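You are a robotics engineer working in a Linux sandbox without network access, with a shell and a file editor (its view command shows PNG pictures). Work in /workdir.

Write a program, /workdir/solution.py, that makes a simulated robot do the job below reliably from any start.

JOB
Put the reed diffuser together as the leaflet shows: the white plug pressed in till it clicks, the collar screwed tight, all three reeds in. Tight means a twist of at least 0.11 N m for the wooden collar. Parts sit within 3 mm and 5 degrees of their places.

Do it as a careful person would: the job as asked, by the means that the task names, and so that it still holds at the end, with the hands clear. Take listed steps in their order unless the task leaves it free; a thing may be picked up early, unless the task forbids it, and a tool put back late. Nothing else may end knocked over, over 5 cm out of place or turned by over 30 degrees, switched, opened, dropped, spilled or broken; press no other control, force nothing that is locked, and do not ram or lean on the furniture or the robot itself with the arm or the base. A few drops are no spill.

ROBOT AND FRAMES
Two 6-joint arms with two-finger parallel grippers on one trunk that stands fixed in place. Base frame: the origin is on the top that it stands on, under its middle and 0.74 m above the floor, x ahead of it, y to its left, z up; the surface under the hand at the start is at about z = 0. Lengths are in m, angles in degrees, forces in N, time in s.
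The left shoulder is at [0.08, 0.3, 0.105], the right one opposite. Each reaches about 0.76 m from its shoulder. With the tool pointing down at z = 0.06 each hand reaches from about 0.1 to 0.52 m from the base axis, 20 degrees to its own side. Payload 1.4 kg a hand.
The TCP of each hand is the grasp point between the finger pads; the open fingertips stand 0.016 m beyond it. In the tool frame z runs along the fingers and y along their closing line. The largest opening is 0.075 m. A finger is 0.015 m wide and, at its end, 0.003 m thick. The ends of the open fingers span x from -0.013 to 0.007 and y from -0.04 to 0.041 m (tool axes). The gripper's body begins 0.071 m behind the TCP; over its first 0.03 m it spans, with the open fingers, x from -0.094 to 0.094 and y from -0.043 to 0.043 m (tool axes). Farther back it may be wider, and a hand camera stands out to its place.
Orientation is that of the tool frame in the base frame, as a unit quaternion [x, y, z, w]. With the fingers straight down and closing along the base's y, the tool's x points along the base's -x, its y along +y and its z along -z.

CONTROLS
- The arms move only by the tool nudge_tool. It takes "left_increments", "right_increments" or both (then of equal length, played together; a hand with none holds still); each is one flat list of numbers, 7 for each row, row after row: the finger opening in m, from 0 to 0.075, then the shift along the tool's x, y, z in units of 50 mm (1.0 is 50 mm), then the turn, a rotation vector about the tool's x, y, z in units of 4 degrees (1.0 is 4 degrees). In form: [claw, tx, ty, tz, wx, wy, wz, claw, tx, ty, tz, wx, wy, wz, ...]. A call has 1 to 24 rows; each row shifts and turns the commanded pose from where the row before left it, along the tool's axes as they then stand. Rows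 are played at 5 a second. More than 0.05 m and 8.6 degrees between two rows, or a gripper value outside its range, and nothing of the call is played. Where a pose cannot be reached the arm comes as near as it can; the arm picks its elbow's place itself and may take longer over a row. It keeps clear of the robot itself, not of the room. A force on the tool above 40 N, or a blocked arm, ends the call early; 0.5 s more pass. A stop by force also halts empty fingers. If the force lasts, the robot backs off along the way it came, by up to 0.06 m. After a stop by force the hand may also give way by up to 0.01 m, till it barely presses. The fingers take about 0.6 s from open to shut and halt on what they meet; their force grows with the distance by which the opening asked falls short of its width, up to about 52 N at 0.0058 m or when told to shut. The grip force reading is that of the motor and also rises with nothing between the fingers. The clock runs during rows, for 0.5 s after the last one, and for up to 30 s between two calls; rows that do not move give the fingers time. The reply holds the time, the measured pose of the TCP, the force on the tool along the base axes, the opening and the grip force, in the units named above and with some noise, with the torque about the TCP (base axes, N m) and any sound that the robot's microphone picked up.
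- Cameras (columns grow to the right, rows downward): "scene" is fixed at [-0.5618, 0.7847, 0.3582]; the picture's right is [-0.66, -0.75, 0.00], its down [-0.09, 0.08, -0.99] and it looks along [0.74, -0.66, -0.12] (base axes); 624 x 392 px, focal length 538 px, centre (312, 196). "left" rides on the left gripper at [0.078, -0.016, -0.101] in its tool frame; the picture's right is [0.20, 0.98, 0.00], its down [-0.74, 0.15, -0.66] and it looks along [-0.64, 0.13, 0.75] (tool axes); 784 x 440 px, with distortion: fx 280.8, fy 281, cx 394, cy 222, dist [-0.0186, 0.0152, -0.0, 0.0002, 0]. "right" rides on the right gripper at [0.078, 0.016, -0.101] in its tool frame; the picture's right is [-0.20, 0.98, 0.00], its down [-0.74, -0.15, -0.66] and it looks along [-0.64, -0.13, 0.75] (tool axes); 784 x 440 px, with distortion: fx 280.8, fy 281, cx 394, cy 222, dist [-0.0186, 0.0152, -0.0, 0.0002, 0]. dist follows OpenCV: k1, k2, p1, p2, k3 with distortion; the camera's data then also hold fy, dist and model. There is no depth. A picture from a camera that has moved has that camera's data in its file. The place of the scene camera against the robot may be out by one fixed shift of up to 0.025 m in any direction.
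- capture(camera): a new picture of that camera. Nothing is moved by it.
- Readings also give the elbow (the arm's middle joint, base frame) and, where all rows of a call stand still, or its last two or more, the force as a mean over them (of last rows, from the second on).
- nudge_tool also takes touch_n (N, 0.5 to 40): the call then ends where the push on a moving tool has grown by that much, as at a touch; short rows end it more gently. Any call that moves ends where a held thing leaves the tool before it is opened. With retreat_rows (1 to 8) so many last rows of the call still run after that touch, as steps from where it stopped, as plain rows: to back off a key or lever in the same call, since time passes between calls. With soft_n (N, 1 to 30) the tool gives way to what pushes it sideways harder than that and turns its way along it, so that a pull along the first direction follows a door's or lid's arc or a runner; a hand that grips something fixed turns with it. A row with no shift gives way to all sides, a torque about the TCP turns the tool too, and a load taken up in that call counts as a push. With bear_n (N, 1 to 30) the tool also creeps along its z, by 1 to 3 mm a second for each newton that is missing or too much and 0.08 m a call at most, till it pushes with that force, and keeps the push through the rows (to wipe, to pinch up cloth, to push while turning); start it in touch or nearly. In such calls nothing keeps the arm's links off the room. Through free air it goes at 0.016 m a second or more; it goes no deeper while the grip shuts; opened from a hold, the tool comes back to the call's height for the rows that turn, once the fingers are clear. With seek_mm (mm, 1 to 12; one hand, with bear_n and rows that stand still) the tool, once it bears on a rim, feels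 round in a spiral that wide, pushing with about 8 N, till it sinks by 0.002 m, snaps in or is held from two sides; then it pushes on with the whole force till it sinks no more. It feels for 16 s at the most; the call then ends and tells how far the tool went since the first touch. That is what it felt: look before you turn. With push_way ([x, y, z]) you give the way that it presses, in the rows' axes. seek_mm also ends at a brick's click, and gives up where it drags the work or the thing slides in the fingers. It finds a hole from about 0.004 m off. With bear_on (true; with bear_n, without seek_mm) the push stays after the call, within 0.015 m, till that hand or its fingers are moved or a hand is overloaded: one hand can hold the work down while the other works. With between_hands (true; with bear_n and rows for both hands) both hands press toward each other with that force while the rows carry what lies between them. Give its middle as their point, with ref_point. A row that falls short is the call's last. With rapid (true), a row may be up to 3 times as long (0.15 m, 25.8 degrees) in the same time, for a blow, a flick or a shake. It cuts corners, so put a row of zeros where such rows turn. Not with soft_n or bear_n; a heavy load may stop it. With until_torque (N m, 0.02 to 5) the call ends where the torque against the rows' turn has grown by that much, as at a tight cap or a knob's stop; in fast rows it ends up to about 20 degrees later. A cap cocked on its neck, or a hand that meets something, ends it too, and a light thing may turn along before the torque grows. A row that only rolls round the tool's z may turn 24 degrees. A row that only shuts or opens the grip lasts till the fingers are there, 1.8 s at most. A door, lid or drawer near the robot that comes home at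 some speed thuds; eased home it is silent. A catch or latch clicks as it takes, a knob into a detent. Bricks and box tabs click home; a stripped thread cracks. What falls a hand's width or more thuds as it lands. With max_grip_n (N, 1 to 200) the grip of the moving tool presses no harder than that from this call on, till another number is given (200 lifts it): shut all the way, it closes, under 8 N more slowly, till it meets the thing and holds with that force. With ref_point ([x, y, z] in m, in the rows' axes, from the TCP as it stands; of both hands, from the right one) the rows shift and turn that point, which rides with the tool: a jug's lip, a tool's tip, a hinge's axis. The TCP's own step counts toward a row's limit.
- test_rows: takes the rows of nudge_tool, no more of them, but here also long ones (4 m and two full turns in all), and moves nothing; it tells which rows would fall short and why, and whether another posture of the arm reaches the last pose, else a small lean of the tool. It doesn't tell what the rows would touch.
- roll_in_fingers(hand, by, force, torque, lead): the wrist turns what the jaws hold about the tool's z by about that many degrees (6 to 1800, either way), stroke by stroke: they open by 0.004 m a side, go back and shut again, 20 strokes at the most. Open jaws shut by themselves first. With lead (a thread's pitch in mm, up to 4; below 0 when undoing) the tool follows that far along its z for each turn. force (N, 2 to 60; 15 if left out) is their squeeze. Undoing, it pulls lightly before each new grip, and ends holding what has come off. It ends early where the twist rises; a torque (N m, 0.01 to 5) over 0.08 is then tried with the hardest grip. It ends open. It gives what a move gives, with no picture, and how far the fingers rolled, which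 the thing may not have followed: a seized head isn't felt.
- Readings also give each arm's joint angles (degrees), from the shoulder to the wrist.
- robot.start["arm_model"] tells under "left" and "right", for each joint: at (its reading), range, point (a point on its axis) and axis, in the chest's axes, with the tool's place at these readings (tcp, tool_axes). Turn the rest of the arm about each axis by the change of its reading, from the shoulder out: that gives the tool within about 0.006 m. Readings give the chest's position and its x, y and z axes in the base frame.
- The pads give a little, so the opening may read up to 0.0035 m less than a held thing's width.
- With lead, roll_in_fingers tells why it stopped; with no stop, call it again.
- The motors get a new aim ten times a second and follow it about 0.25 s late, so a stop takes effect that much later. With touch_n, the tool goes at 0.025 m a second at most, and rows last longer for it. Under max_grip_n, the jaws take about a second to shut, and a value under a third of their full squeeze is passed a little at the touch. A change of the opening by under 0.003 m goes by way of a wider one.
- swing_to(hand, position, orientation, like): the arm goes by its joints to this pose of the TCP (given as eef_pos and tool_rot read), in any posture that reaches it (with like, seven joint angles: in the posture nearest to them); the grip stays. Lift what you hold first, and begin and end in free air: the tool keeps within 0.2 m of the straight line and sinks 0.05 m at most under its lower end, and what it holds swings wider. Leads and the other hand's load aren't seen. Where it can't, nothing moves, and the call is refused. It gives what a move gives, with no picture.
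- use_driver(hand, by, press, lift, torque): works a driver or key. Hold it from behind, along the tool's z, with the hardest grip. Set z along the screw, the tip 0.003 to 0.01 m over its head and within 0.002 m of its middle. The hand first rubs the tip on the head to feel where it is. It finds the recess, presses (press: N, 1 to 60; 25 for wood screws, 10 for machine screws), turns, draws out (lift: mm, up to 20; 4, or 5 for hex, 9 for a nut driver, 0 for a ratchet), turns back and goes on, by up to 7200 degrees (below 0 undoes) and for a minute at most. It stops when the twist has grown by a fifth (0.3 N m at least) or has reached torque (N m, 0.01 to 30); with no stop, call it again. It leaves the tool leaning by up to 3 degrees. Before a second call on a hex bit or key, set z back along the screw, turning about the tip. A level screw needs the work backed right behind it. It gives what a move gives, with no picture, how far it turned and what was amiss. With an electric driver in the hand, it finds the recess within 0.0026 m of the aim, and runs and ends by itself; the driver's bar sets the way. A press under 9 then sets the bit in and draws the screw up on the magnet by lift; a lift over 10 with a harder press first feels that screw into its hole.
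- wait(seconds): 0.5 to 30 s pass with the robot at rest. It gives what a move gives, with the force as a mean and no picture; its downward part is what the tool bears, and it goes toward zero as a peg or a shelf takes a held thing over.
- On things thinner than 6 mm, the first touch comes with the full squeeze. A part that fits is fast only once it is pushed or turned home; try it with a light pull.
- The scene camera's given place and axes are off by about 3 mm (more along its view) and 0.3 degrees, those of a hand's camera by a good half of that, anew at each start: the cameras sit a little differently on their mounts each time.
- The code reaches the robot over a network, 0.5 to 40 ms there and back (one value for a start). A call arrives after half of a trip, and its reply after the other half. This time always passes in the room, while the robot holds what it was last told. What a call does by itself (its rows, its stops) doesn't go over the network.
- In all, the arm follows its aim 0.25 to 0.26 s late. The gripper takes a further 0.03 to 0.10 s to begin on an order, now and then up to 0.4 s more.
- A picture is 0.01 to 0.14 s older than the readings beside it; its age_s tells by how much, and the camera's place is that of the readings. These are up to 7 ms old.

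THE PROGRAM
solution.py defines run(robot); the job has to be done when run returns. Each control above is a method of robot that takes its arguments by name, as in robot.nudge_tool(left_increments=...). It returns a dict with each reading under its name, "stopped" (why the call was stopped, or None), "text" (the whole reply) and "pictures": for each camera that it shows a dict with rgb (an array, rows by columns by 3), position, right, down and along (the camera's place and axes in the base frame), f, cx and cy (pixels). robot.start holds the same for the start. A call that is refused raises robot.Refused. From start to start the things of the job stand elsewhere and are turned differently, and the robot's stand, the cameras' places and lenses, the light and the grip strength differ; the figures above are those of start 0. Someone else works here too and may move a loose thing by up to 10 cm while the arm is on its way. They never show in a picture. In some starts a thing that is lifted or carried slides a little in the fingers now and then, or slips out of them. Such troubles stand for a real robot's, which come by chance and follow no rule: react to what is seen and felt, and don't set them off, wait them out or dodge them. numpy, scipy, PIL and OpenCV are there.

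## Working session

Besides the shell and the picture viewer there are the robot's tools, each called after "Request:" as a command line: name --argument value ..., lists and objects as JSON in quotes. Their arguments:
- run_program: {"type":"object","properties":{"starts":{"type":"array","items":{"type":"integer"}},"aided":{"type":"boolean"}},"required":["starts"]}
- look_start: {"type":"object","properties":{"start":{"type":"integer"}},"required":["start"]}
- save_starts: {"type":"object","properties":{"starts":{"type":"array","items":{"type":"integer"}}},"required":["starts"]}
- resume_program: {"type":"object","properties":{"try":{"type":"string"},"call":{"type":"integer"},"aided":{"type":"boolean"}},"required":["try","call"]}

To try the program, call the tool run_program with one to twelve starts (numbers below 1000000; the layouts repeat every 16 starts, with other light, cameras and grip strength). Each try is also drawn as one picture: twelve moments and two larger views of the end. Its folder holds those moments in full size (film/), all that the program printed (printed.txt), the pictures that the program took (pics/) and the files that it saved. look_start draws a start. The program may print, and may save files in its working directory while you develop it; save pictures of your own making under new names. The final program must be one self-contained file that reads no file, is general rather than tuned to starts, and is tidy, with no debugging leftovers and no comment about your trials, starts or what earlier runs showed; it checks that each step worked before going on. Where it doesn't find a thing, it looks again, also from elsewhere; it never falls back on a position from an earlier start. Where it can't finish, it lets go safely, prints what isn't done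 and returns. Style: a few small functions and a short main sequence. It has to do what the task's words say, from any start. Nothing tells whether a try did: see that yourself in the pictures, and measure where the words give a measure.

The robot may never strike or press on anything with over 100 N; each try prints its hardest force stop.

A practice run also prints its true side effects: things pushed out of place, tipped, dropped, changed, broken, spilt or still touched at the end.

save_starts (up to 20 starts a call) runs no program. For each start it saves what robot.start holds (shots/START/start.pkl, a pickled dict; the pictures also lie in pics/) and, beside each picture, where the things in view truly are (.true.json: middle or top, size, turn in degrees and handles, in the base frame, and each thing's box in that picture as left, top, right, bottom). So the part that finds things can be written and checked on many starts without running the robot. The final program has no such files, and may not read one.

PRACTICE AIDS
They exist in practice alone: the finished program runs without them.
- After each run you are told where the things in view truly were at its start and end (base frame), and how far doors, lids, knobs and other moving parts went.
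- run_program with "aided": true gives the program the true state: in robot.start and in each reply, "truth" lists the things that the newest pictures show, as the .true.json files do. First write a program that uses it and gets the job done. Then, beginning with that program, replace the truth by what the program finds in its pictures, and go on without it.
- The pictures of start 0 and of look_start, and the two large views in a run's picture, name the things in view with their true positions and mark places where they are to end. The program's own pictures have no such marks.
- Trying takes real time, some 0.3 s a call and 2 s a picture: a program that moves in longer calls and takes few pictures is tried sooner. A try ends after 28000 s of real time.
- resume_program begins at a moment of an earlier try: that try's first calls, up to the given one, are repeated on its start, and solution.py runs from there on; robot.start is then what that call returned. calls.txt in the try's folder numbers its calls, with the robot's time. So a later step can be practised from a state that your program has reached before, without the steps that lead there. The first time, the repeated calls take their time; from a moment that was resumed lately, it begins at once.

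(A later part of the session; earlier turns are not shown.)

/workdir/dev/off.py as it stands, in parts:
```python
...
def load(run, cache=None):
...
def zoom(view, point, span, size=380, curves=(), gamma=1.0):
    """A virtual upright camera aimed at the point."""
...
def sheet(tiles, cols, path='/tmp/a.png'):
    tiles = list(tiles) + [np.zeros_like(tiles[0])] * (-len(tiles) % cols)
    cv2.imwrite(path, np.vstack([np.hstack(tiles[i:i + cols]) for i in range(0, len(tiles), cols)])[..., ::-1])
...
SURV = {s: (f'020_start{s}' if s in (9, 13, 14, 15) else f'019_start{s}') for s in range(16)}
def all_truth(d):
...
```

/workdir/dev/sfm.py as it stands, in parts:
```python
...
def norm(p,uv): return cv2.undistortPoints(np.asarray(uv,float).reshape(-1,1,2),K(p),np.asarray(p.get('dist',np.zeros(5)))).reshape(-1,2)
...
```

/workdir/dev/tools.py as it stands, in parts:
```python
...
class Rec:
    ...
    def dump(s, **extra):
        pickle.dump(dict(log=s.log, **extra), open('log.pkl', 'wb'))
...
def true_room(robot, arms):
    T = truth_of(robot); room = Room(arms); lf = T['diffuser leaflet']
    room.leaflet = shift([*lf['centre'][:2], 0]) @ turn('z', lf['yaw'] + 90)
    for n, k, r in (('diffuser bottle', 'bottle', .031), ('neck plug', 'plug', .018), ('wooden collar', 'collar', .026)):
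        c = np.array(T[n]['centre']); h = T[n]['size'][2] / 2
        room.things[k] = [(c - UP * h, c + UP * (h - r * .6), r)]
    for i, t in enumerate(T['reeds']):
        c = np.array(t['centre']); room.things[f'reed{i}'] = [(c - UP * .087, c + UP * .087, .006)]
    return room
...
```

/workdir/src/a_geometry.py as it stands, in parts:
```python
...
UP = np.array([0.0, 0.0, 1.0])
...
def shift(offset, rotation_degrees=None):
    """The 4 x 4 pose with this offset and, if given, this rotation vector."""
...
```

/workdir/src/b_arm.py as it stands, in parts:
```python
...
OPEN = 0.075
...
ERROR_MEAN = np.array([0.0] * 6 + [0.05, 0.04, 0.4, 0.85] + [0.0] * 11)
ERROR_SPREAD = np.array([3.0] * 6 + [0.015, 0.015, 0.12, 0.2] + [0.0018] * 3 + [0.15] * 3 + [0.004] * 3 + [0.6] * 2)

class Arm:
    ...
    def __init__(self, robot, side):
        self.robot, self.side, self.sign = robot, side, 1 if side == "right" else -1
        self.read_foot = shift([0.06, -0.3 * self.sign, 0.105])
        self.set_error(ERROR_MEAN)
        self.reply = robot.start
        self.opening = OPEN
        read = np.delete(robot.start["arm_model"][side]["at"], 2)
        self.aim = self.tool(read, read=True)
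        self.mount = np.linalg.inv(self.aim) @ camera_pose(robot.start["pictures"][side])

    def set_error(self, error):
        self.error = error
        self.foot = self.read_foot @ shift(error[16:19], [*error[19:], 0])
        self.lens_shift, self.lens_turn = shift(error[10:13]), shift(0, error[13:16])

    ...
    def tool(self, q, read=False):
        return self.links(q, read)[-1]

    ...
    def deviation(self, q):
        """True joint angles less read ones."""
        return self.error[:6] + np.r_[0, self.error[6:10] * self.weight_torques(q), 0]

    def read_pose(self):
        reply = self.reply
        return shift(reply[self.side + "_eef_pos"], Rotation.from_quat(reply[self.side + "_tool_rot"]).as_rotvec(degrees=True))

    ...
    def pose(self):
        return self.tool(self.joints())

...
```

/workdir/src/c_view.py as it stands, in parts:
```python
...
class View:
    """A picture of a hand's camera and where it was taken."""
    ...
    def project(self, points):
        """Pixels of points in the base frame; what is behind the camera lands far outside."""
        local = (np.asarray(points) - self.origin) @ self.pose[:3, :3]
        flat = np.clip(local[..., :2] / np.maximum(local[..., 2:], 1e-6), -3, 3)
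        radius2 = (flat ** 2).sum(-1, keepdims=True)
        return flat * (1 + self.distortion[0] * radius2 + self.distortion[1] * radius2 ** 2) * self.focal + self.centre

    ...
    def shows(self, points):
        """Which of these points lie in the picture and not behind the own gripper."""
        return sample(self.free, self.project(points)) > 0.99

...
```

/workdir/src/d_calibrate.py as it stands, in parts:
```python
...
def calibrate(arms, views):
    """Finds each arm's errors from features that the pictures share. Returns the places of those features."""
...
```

View /tmp/a.png

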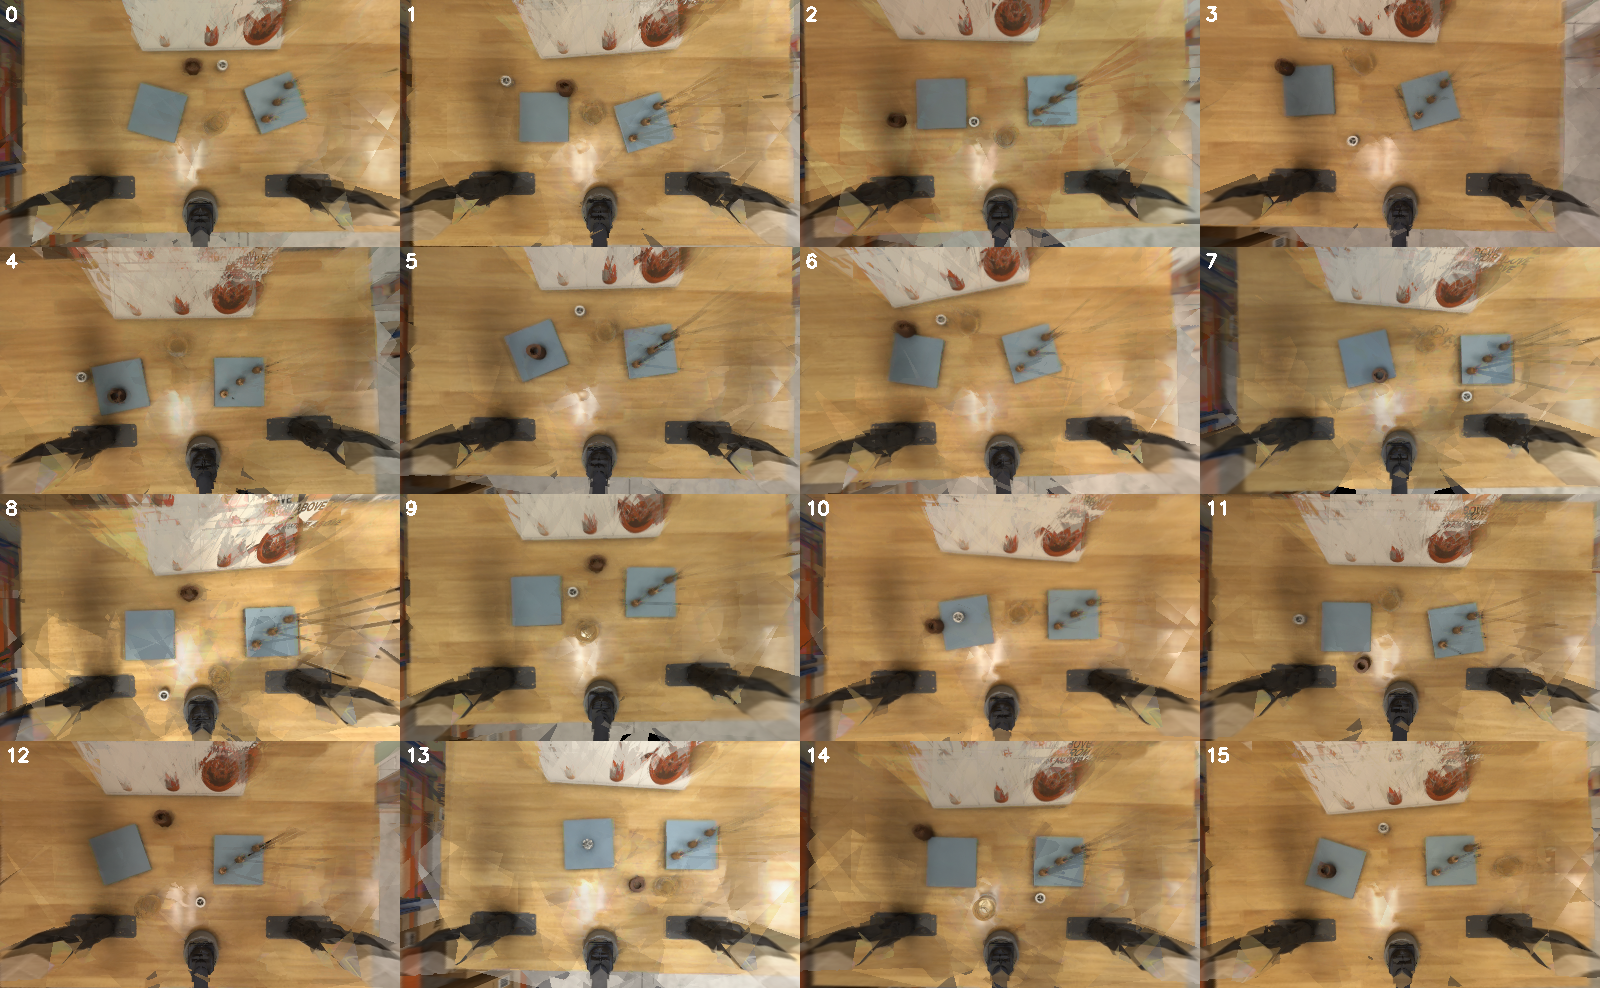

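```bash
cd /workdir && cat > /tmp/s.py <<'E'
exec(open('/workdir/dev/off.py').read())
tiles=[]
for s in (2, 8, 13, 3):
    arms, views, d = load(SURV[s]); T = all_truth(d)
    c = np.array(T['diffuser bottle']['centre']) + [0,0,.02]
    vs = [v for v in views if v.shows(np.array([c+UP*.03])).all()]
    vs.sort(key=lambda v: np.linalg.norm(v.origin-c))
    print(s, [int(np.linalg.norm(v.origin-c)*1000) for v in vs])
    t = [zoom(v, c, .14, 260) for v in vs[:6]]
    tiles += t + [np.zeros((260,260,3),np.uint8)]*(6-len(t))
sheet(tiles,6)
E
python /tmp/s.py
```

```text
2 [287, 293, 305, 329, 339, 339, 377, 406, 450, 466]
8 [323, 324, 339, 352, 462, 482, 486]
13 [352, 363, 422, 447, 492, 504, 506]
3 [352, 376, 431, 453, 463, 464, 481, 494, 505, 676]
```

View /tmp/a.png

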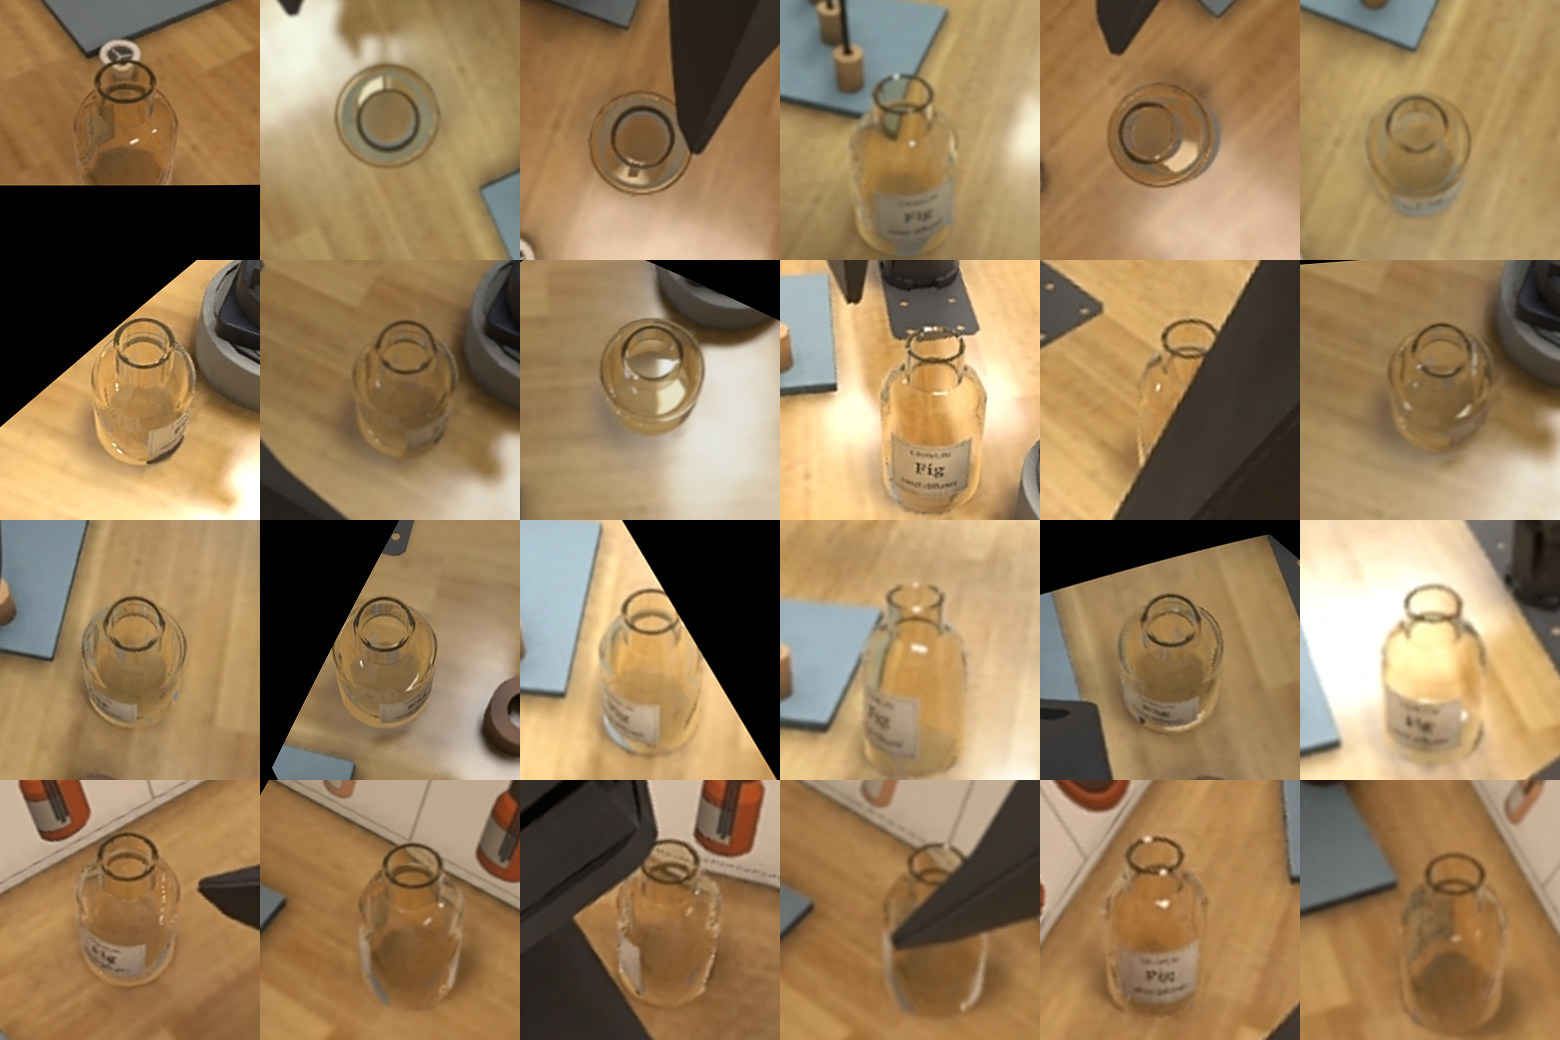

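```bash
cd /workdir
cat > /tmp/s.py <<'E'
exec(open('/workdir/dev/off.py').read())
STEP=.002
GRID = np.stack(np.meshgrid(np.arange(-0.1, 0.6, STEP), np.arange(-0.56, 0.56, STEP), [0.0], indexing="ij"), -1)[:, :, 0]
def overlay(views, z, measure):
    total, count = 0, 1.0
    for v in views:
        px = v.project(GRID + UP*z).astype(np.float32)
        seen = cv2.remap(v.free, px, None, cv2.INTER_LINEAR) > .99
        total = total + seen * measure(v, px); count = count + seen
    return total / count, count-1
def disc(r):
    g = np.arange(-15,16)*STEP; return np.clip((r-np.hypot(g[:,None],g))/STEP+.5,0,1)
def white(v, px): return np.minimum(cv2.morphologyEx(cv2.remap(v.tones.min(2), px, None, 1), cv2.MORPH_TOPHAT, np.ones((17,17))), .2)
def dark(v, px):
    t = cv2.remap(v.tones, px, None, 1)
    return np.minimum(cv2.morphologyEx(t[...,1], cv2.MORPH_BLACKHAT, np.ones((33,33))), .25) * (t[...,0] > 1.15*t[...,2])
def thin(v, px): return cv2.remap(np.minimum(cv2.morphologyEx(v.tones.mean(2), cv2.MORPH_BLACKHAT, np.ones((5,5))), .1), px, None, 1)
def peaks(m, n=3):
    m = m.copy(); out=[]
    for _ in range(n):
        i = np.unravel_index(m.argmax(), m.shape); out.append((GRID[i][:2], m[i])); m[np.linalg.norm(GRID-GRID[i],axis=2)<.03]=-1
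    return out
tiles=[]
for s in range(16):
    arms, views, d = load(SURV[s]); T = all_truth(d); t0=time.time(); line=f'{s}'
    for name, z, f, k in (('neck plug',.018,white,disc(.015)/disc(.015).sum()*2-disc(.025)/disc(.025).sum()), ('wooden collar',.02,dark,disc(.021)/disc(.021).sum()*2-disc(.03)/disc(.03).sum()), ('diffuser bottle',.1,thin,None)):
        m, c = overlay(views, z, f)
        if k is None:
            a=disc(.0147)-disc(.0117); b=disc(.019)-disc(.008); k=a/a.sum()-b/b.sum()
        r = cv2.filter2D(m.astype(np.float32), -1, k)
        line += ' | ' + ' '.join(f"{v:.3f}{'*' if np.linalg.norm(p-T[name]['centre'][:2])<.02 else ' '}" for p,v in peaks(r)) + f" n{c[tuple(((np.array(T[name]['centre'][:2])-[-.1,-.56])/STEP).astype(int))]:.0f}"
        if s in (2,8,13): tiles.append(np.repeat(np.clip(m/m.max()*255,0,255).astype(np.uint8)[::-1,::-1,None],3,2))
    print(line, round(time.time()-t0,1))
sheet(tiles,3)
E
python /tmp/s.py
```

```text
0 | 0.203* 0.174  0.156  n14 | 0.253  0.229* 0.220  n14 | 0.023* 0.007  0.006  n8 3.7
1 | 0.196* 0.172  0.162  n7 | 0.256  0.223* 0.210  n11 | 0.019* 0.007  0.006  n8 3.6
2 | 0.210* 0.180  0.162  n11 | 0.254  0.221* 0.193  n8 | 0.023* 0.008  0.007  n10 3.0
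3 | 0.195* 0.179  0.173  n9 | 0.256  0.237* 0.219  n9 | 0.022* 0.009  0.008  n10 3.2
4 | 0.198* 0.193  0.167  n7 | 0.247  0.220  0.199* n6 | 0.021* 0.007  0.006  n11 3.2
5 | 0.201* 0.172  0.166  n14 | 0.254  0.214  0.207* n8 | 0.022* 0.009  0.006  n11 3.2
6 | 0.188* 0.175  0.165  n11 | 0.255  0.230* 0.215  n10 | 0.022* 0.007  0.006  n13 3.3
7 | 0.195  0.172  0.151  n7 | 0.243  0.204  0.190  n10 | 0.020  0.007  0.007  n9 3.2
8 | 0.190  0.176  0.160  n8 | 0.242  0.230* 0.194  n11 | 0.021* 0.007  0.006  n7 3.4
9 | 0.193* 0.176  0.173  n11 | 0.252  0.230* 0.205  n12 | 0.024* 0.008  0.005  n9 3.1
10 | 0.207  0.171  0.157  n8 | 0.244  0.238* 0.221  n10 | 0.021* 0.007  0.006  n8 3.1
11 | 0.193* 0.174  0.169  n9 | 0.253  0.228* 0.215  n8 | 0.021* 0.009  0.007  n9 3.0
12 | 0.179* 0.167  0.167  n9 | 0.257  0.226  0.224* n14 | 0.020* 0.008  0.008  n7 2.9
13 | 0.178  0.170  0.168* n10 | 0.254  0.219* 0.203  n7 | 0.026* 0.007  0.006  n7 2.8
14 | 0.195* 0.177  0.157  n7 | 0.243  0.219  0.205* n8 | 0.021* 0.006  0.005  n8 2.7
15 | 0.205* 0.188  0.169  n12 | 0.242  0.222  0.216  n9 | 0.020* 0.007  0.007  n8 3.1
```

View /tmp/a.png

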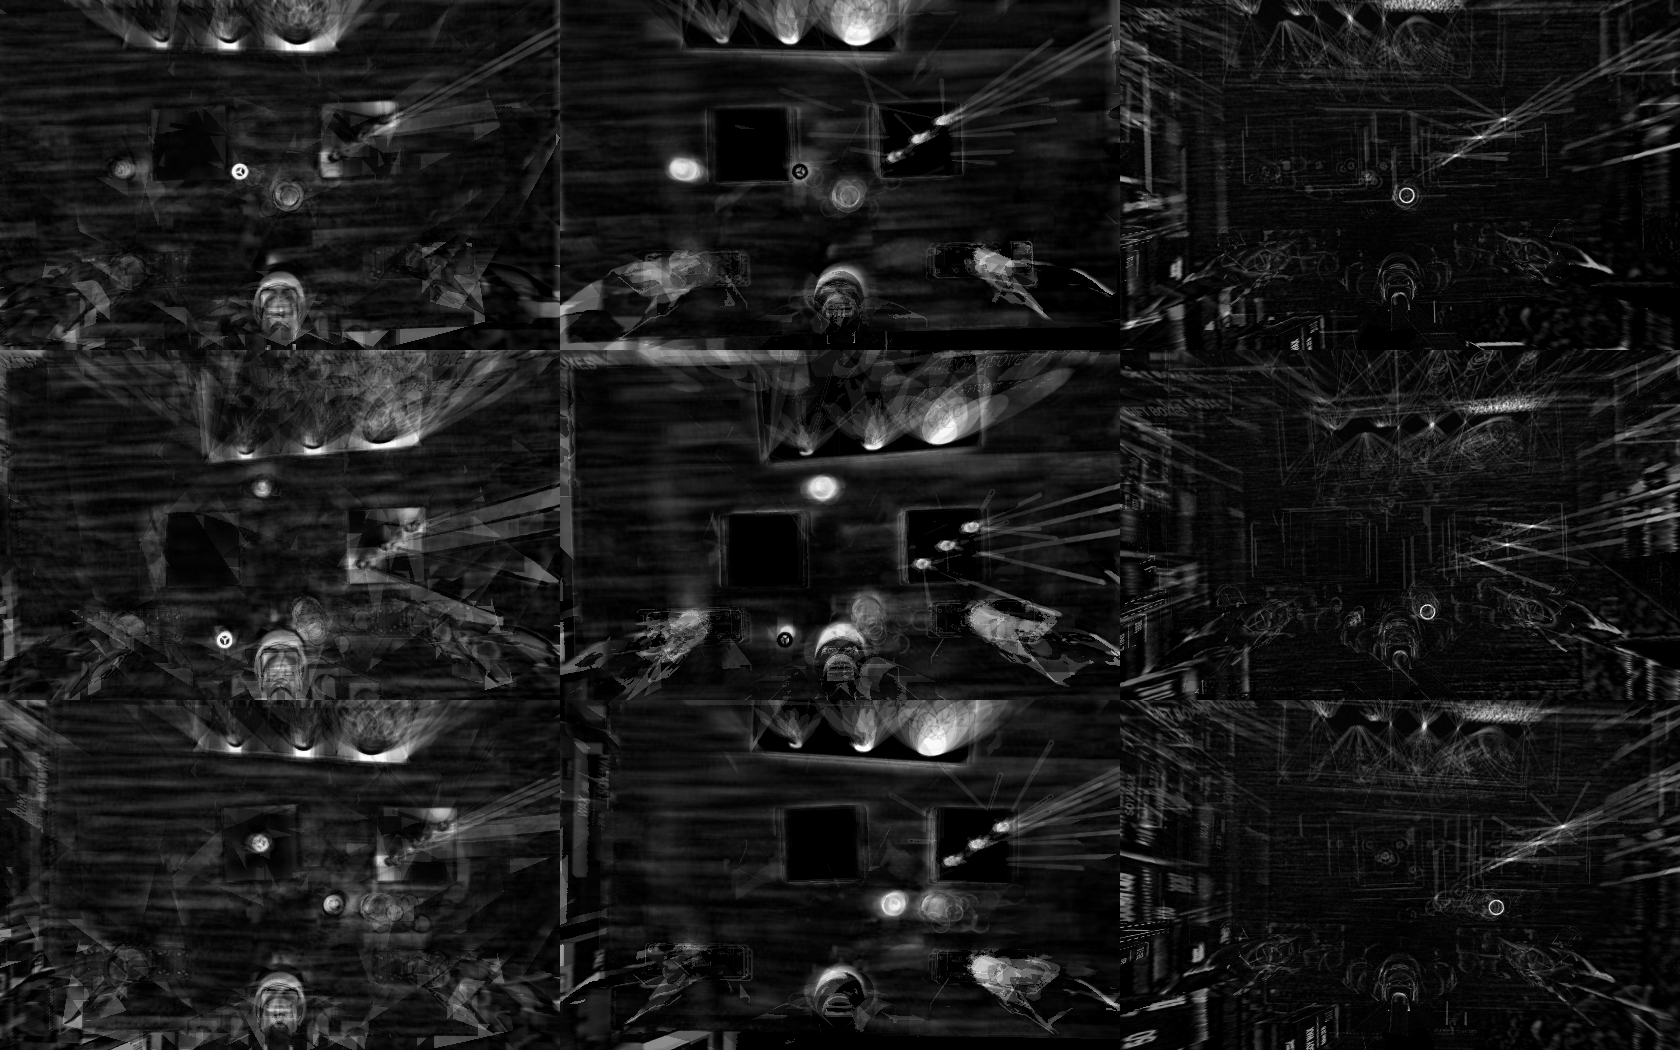

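```bash
cd /workdir && python - <<'E'
src=open('/tmp/s.py').read().split('tiles=[]')[0]
exec(src)
for s in range(16):
    arms, views, d = load(SURV[s]); T = all_truth(d); line=f'{s:2d}'
    for name, z, f, k in (('neck plug',.018,white,disc(.015)/disc(.015).sum()*2-disc(.025)/disc(.025).sum()), ('wooden collar',.02,dark,disc(.021)/disc(.021).sum()*2-disc(.03)/disc(.03).sum()), ('diffuser bottle',.1,thin,None)):
        m, c = overlay(views, z, f)
        if k is None:
            a=disc(.0147)-disc(.0117); b=disc(.019)-disc(.008); k=a/a.sum()-b/b.sum()
        r = cv2.filter2D(m.astype(np.float32), -1, k); t=np.array(T[name]['centre'][:2])
        r[np.linalg.norm(GRID[...,:2]-t,axis=2)>.05]=-1
        line += f' {t} {((peaks(r,1)[0][0]-t)*1000).round()}'
    print(line, '\n     ', arms[0].error[:6].round(1), (arms[0].error[16:19]*1000).round(), arms[0].error[19:].round(1), arms[1].error[:6].round(1), (arms[1].error[16:19]*1000).round(), arms[1].error[19:].round(1))
E
```

```text
 0 [ 0.427 -0.069] [-3.  3.] [0.424 0.019] [-4.  5.] [ 0.249 -0.041] [-3.  3.] 
      [ 0.1 -0.  -0.3  2.   2.2  0.7] [ 1. -1. -3.] [-0.1 -0.6] [ 0.1  0.2  0.3 -0.2 -1.4 -1.5] [-0.  0. -2.] [ 0.  -1.1]
 1 [0.372 0.279] [6. 3.] [0.349 0.102] [3. 2.] [0.268 0.018] [6. 2.] 
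      [ 0.2  0.3  0.2 -1.8  0.3 -1.6] [-1.  2. -0.] [ 0.1 -0.9] [ 0.1  0.7  0.  -1.   0.1  4.3] [ 2. -0. -2.] [ 0.  -1.5]
 2 [0.256 0.07 ] [ 0. 10.] [0.266 0.302] [-6. 16.] [ 0.206 -0.022] [2. 8.] 
      [-0.8  0.8 -0.4  1.9  2.3 -3.4] [ 0. -1. -3.] [-0.1 -1.2] [ 1.7  0.   0.2 -3.6  0.1 -0.4] [-3.  3.  1.] [ 0.1 -0.7]
 3 [0.188 0.145] [12. -3.] [0.401 0.349] [13. -9.] [0.419 0.123] [11. -7.] 
      [ 0.9  0.  -1.  -2.9 -0.9  1.8] [-1.  2.  1.] [ 0.4 -0.2] [-0.9  0.1  0.3 -0.3  0.9  3.2] [ 3. -2. -1.] [ 0.1 -0.8]
 4 [0.245 0.353] [-13.   3.] [0.186 0.246] [-10.  -2.] [0.324 0.061] [-2.  7.] 
      [-1.8  0.4  0.   2.5  1.4  0.8] [-1. -4. -3.] [-0.  -0.8] [ 3.7  0.4 -1.  -2.3  4.8  2.2] [-0.  0. -4.] [ 0.5 -1.1]
 5 [0.423 0.066] [ 7. -4.] [0.297 0.189] [ 7. -5.] [ 0.359 -0.012] [ 5. -4.] 
      [ 1.4  0.5  0.  -2.4  0.9  1.7] [1. 3. 0.] [-0.  -1.1] [-0.6  0.8  0.5 -0.1  1.   4.7] [ 2. -1. -3.] [ 0.  -1.8]
 6 [0.404 0.17 ] [-2.  8.] [0.378 0.275] [-8.  3.] [0.389 0.092] [1. 6.] 
      [-2.8  0.4 -0.3  2.7 -3.5  0.2] [ 4. -0. -4.] [-0.  -0.8] [ 1.7 -0.1  0.2 -3.4  0.5 -3. ] [-2.  0.  1.] [ 0.  -0.4]
 7 [ 0.154 -0.204] [20.  6.] [0.22  0.052] [14. 10.] [ 0.316 -0.093] [18.  9.] 
      [-0.8  0.3 -0.1 -2.2  0.3 -1.8] [ 1.  4. -1.] [ 0.1 -0.9] [ 0.9 -0.5 -0.2 -5.7 -1.4 -0.6] [-3.  2.  1.] [-0.5 -0.2]
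 8 [0.038 0.109] [-20.   1.] [0.339 0.025] [-15.   5.] [ 0.088 -0.058] [-12.   2.] 
      [-1.9  0.4 -0.3  6.7  0.6 -0.1] [ 3. -1. -7.] [-0.1 -0.6] [ 1.5  0.2  0.2  0.3 -0.9 -2.8] [-2.  3. -2.] [-0.1 -1. ]
 9 [0.319 0.079] [7. 3.] [0.403 0.006] [9. 2.] [0.199 0.036] [9. 2.] 
      [-0.6  0.1  0.  -0.7  1.6  2.4] [ 2. -0. -1.] [-0.  -0.7] [ 1.7 -0.2 -0.8 -3.2  1.5 -4.5] [-2.  1. -0.] [ 0.2 -0. ]
10 [0.258 0.124] [-6.  2.] [0.231 0.196] [-7. -6.] [ 0.264 -0.05 ] [-6.  0.] 
      [-0.4  0.4 -0.1  2.2 -0.3  1.1] [ 1. -2. -3.] [ 0.2 -0.9] [ 0.7  0.1  0.5  0.4  1.5 -2.2] [ 0.  0. -0.] [ 0.2 -0.5]
11 [0.235 0.307] [11. -5.] [0.103 0.116] [ 9. -6.] [0.294 0.037] [ 6. -5.] 
      [ 1.4 -0.1 -0.6 -1.9  1.3  3.3] [ 0.  1. -0.] [-0.2 -0.3] [-1.2  0.9  0.1 -0.6 -1.3 -2.8] [-1. -1. -2.] [-0.  -1.7]
12 [0.14  0.003] [-2. -3.] [0.389 0.116] [-1. -4.] [0.131 0.152] [-1. -2.] 
      [ 0.5 -0.  -0.2  0.   0.4  3.9] [ 0.  1. -2.] [-0.1 -0.7] [-0.2  0.2 -0.1  1.   0.4 -1. ] [ 1. -1. -3.] [ 0. -1.]
13 [0.307 0.043] [ 5. -5.] [ 0.19  -0.104] [0. 0.] [ 0.186 -0.191] [-2. -3.] 
      [ 0.9  0.4 -0.  -2.1 -0.9 -1.7] [-1. -0. -0.] [-0.1 -1.1] [-0.9  0.4  0.5  0.3  0.2 -3.9] [-0.  1. -2.] [-0.1 -1.4]
14 [ 0.154 -0.113] [-4. -5.] [0.342 0.24 ] [  2. -18.] [0.129 0.047] [ 1. -5.] 
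      [ 1.5 -0.   0.2 -1.8  0.6  0.1] [-0. -3.  0.] [-0.1 -0.8] [-0.2 -0.  -0.3  1.9  3.5 -2.2] [-1.  2. -5.] [-0.1 -0.8]
15 [0.366 0.045] [-6.  7.] [0.242 0.214] [-10.   0.] [ 0.24  -0.319] [2. 3.] 
      [-1.2  0.   0.2  2.6 -0.3 -2.8] [-0. -1. -4.] [ 0.2 -0.9] [ 2.1  0.2  0.4 -1.   2.5  0.1] [-0.  0. -1.] [ 0.2 -1.2]
```

```bash
cd /workdir && python - <<'E'
exec(open('/workdir/dev/off.py').read())
off={0:(-3,3),1:(6,2),2:(2,8),3:(11,-7),4:(-2,7),5:(5,-4),6:(1,6),7:(18,9),8:(-12,2),9:(9,2),10:(-6,0),11:(6,-5),12:(-1,-2),13:(-2,-3),14:(1,-5),15:(2,3)}
for s in range(16):
    arms, views, d = load(SURV[s])
    e=[(a.pose()[:3,3]-a.read_pose()[:3,3])*1000 for a in arms]
    print(s, off[s], np.mean(e,0).round(), e[0].round(), e[1].round())
E
```

```text
0 (-3, 3) [-5.  4. -0.] [-7.  5.  1.] [-3.  3. -1.]
1 (6, 2) [ 5.  3. -1.] [ 5.  3. -1.] [ 5.  4. -1.]
2 (2, 8) [ 2. 13. -1.] [-7. 13.  0.] [10. 13. -2.]
3 (11, -7) [ 8. -8. -0.] [13. -8.  1.] [ 2. -8. -1.]
4 (-2, 7) [-0. 10. -0.] [-13.  10.  -1.] [12. 11. -0.]
5 (5, -4) [ 5. -4. -1.] [10. -4. -1.] [-1. -4. -1.]
6 (1, 6) [ 2.  6. -1.] [-6.  5. -0.] [11.  7. -1.]
7 (18, 9) [15. 11. -1.] [10. 11. -1.] [20. 11. -1.]
8 (-12, 2) [-15.  12.  -1.] [-24.  12.  -1.] [-5. 12. -0.]
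9 (9, 2) [ 9.  5. -1.] [ 4.  6. -1.] [14.  4. -1.]
10 (-6, 0) [-6. -1. -1.] [-9. -1. -1.] [-4. -2. -1.]
11 (6, -5) [ 5. -7. -1.] [10. -6. -1.] [ 0. -7. -1.]
12 (-1, -2) [-2. -4. -0.] [-0. -4. -0.] [-4. -4. -0.]
13 (-2, -3) [ 1. -8. -0.] [ 7. -7. -0.] [-4. -8. -1.]
14 (1, -5) [ -1. -10.  -0.] [  5. -10.  -0.] [ -8. -11.  -1.]
15 (2, 3) [-6.  7. -0.] [-13.   8.  -0.] [ 1.  6. -0.]
```

```bash
cd /workdir && python - <<'E'
import re
p='src/b_arm.py'; s=open(p).read()
s=s.replace('''        self.set_error(ERROR_MEAN)
        self.reply = robot.start
        self.opening = OPEN
        read = np.delete(robot.start["arm_model"][side]["at"], 2)
        self.aim = self.tool(read, read=True)
''','''        self.reply, self.opening = robot.start, OPEN
        self.home = np.delete(robot.start["arm_model"][side]["at"], 2)
        self.aim = self.tool(self.home, read=True)
        self.set_error(ERROR_MEAN)
''')
s=s.replace('''        self.error = error
        self.foot = self.read_foot @ shift(error[16:19], [*error[19:], 0])
''','''        """The foot is put so that the TCP is read nearly right in the arm's first posture."""
        self.error, self.foot = error, self.read_foot @ shift(error[16:19], [*error[19:], 0])
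        drift = self.tool(self.home + self.deviation(self.home)) - self.tool(self.home, read=True)
        self.foot[:3, 3] += error[16:19] - drift[:3, 3]
''')
s=s.replace("[0.004] * 3 + [0.6] * 2)","[0.003] * 3 + [0.8] * 2)")
open(p,'w').write(s)
E
cat > /tmp/recal.py <<'E'
exec(open('/workdir/dev/off.py').read())
src=open('/tmp/s.py').read().split('tiles=[]')[0].split('\n',1)[1]
exec(src)
for s in range(int(sys.argv[1]),16,2):
    arms, views, d = load(SURV[s]); T = all_truth(d); line=f'{s:2d}'; t0=time.time()
    for a in arms: a.reply = a.robot.start
    views = [View(a, a.robot.start['pictures'][a.side]) for a in arms] + views
    pts = calibrate(arms, views); t0=time.time()-t0
    pickle.dump([a.error for a in arms], open(f'/workdir/dev/err_{s}.pkl','wb'))
    for name, z, f, k in (('neck plug',.018,white,disc(.015)/disc(.015).sum()*2-disc(.025)/disc(.025).sum()), ('diffuser bottle',.1,thin,None)):
        m, c = overlay(views, z, f)
        if k is None:
            a=disc(.0147)-disc(.0117); b=disc(.019)-disc(.008); k=a/a.sum()-b/b.sum()
        r = cv2.filter2D(m.astype(np.float32), -1, k); t=np.array(T[name]['centre'][:2])
        r[np.linalg.norm(GRID[...,:2]-t,axis=2)>.05]=-1
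        line += f' {((peaks(r,1)[0][0]-t)*1000).round()}'
    print(line, len(pts), round(t0), *[f'{a.error[:6].round(1)} {(a.error[16:19]*1000).round(1)} {a.error[19:].round(1)}' for a in arms], flush=True)
E
export OMP_NUM_THREADS=1 OPENBLAS_NUM_THREADS=1; python /tmp/recal.py 0 > /tmp/o0 & python /tmp/recal.py 1 > /tmp/o1; wait; sort -n /tmp/o0 /tmp/o1
```

```text
 0 [ 1. -1.] [ 1. -1.] 5023 17 [ 0.6 -0.  -0.3  2.1  2.2  0.7] [0.6 0.4 0.4] [-0.1 -0.6] [-0.4  0.2  0.3 -0.2 -1.4 -1.5] [-0.  -0.7 -1. ] [ 0.  -1.1]
 1 [2. 1.] [2. 0.] 4906 16 [ 0.2  0.3  0.2 -1.8  0.3 -1.6] [ 0.3  0.2 -0.9] [ 0.1 -0.9] [ 0.1  0.7 -0.  -1.   0.1  4.3] [ 0.4  0.9 -1.2] [ 0.  -1.5]
 2 [0. 2.] [-2.  2.] 5512 15 [ 1.1  0.8 -0.4  1.9  2.3 -3.4] [0.4 0.8 0.1] [-0.1 -1.2] [-0.2  0.   0.2 -3.6  0.1 -0.4] [-2.2  0.5 -1.4] [ 0.1 -0.7]
 3 [ 0. -1.] [1. 1.] 5715 16 [-0.4  0.  -0.9 -2.9 -0.9  1.8] [-0.7 -0.4  0.8] [ 0.4 -0.2] [ 0.4  0.1  0.3 -0.3  0.9  3.2] [ 1.5  0.2 -0.8] [ 0.1 -0.8]
 4 [-1. -3.] [ 0. -3.] 4916 14 [ 0.2  0.4 -0.   2.6  1.4  0.8] [-2.  -0.9 -0.6] [-0.  -0.8] [ 1.6  0.4 -1.  -2.3  4.8  2.3] [ 1.2 -0.8 -0.4] [ 0.4 -1.1]
 5 [1. 0.] [1. 0.] 5278 16 [ 0.4  0.5  0.  -2.4  0.9  1.7] [ 1.4  0.6 -0.5] [ 0.  -1.1] [ 0.3  0.8  0.4 -0.   1.   4.7] [-0.1  0.6 -1. ] [ 0.1 -1.9]
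 6 [2. 2.] [1. 0.] 5501 16 [-0.8  0.4 -0.4  2.8 -3.5  0.2] [ 1.9 -0.7 -0.3] [-0.  -0.8] [-0.3 -0.1  0.2 -3.4  0.5 -3. ] [-0.7  0.6 -1.3] [ 0.  -0.5]
 7 [-2.  4.] [0. 3.] 4996 15 [ 0.7  0.3 -0.2 -2.2  0.3 -1.8] [ 2.4  1.6 -0.8] [ 0.1 -0.9] [-0.6 -0.5 -0.2 -5.7 -1.4 -0.6] [-3.6  1.7 -0.6] [-0.5 -0.2]
 8 [0. 3.] [0. 2.] 4712 15 [ 0.3  0.4 -0.4  6.8  0.6 -0.1] [ 1.9  0.4 -1.1] [-0.1 -0.6] [-0.7  0.2  0.1  0.4 -0.9 -2.8] [-1.4  0.9 -0.4] [-0.1 -1. ]
 9 [1. 1.] [1. 2.] 5068 15 [ 0.6  0.1 -0.  -0.6  1.6  2.4] [ 1.   1.2 -0.5] [-0.1 -0.7] [ 0.5 -0.2 -0.8 -3.2  1.5 -4.5] [-1.1 -0.6 -0.5] [ 0.2 -0.1]
10 [2. 4.] [0. 2.] 4779 15 [-0.   0.4 -0.2  2.3 -0.3  1.1] [ 0.1 -0.1 -0.8] [ 0.2 -0.9] [ 0.3  0.1  0.5  0.5  1.5 -2.2] [ 0.5 -0.5 -1.3] [ 0.2 -0.6]
11 [ 1. -1.] [ 0. -1.] 4456 14 [ 0.5 -0.  -0.6 -1.9  1.3  3.3] [ 0.1  0.1 -0.7] [-0.2 -0.3] [-0.4  1.   0.1 -0.6 -1.3 -2.8] [-0.6 -0.4 -1.2] [ 0.  -1.7]
12 [ 0. -1.] [1. 0.] 5404 14 [ 0.1  0.  -0.2  0.1  0.4  4. ] [ 0.   0.  -0.1] [-0.1 -0.7] [ 0.2  0.2 -0.1  1.1  0.4 -1. ] [ 0.7 -0.2 -0.2] [ 0. -1.]
13 [1. 1.] [0. 1.] 6614 16 [-0.2  0.4 -0.  -2.1 -0.9 -1.7] [-0.4  0.6 -0.2] [-0.1 -1.1] [ 0.2  0.4  0.5  0.3  0.2 -3.9] [-0.4 -0.4 -0.6] [-0.1 -1.4]
14 [ 0. -1.] [ 1. -1.] 4782 14 [ 0.2 -0.   0.1 -1.7  0.6  0.1] [-0.2  0.1 -0.2] [-0.1 -0.8] [ 1.1 -0.  -0.4  2.   3.5 -2.2] [-0.3 -0.4 -0.6] [-0.1 -0.8]
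15 [0. 1.] [ 0. -1.] 5550 15 [ 0.1  0.   0.2  2.6 -0.3 -2.8] [-0.4  0.9 -0.2] [ 0.2 -0.9] [ 0.8  0.1  0.4 -1.   2.5  0.1] [-0.  -1.  -0.4] [ 0.2 -1.2]
```

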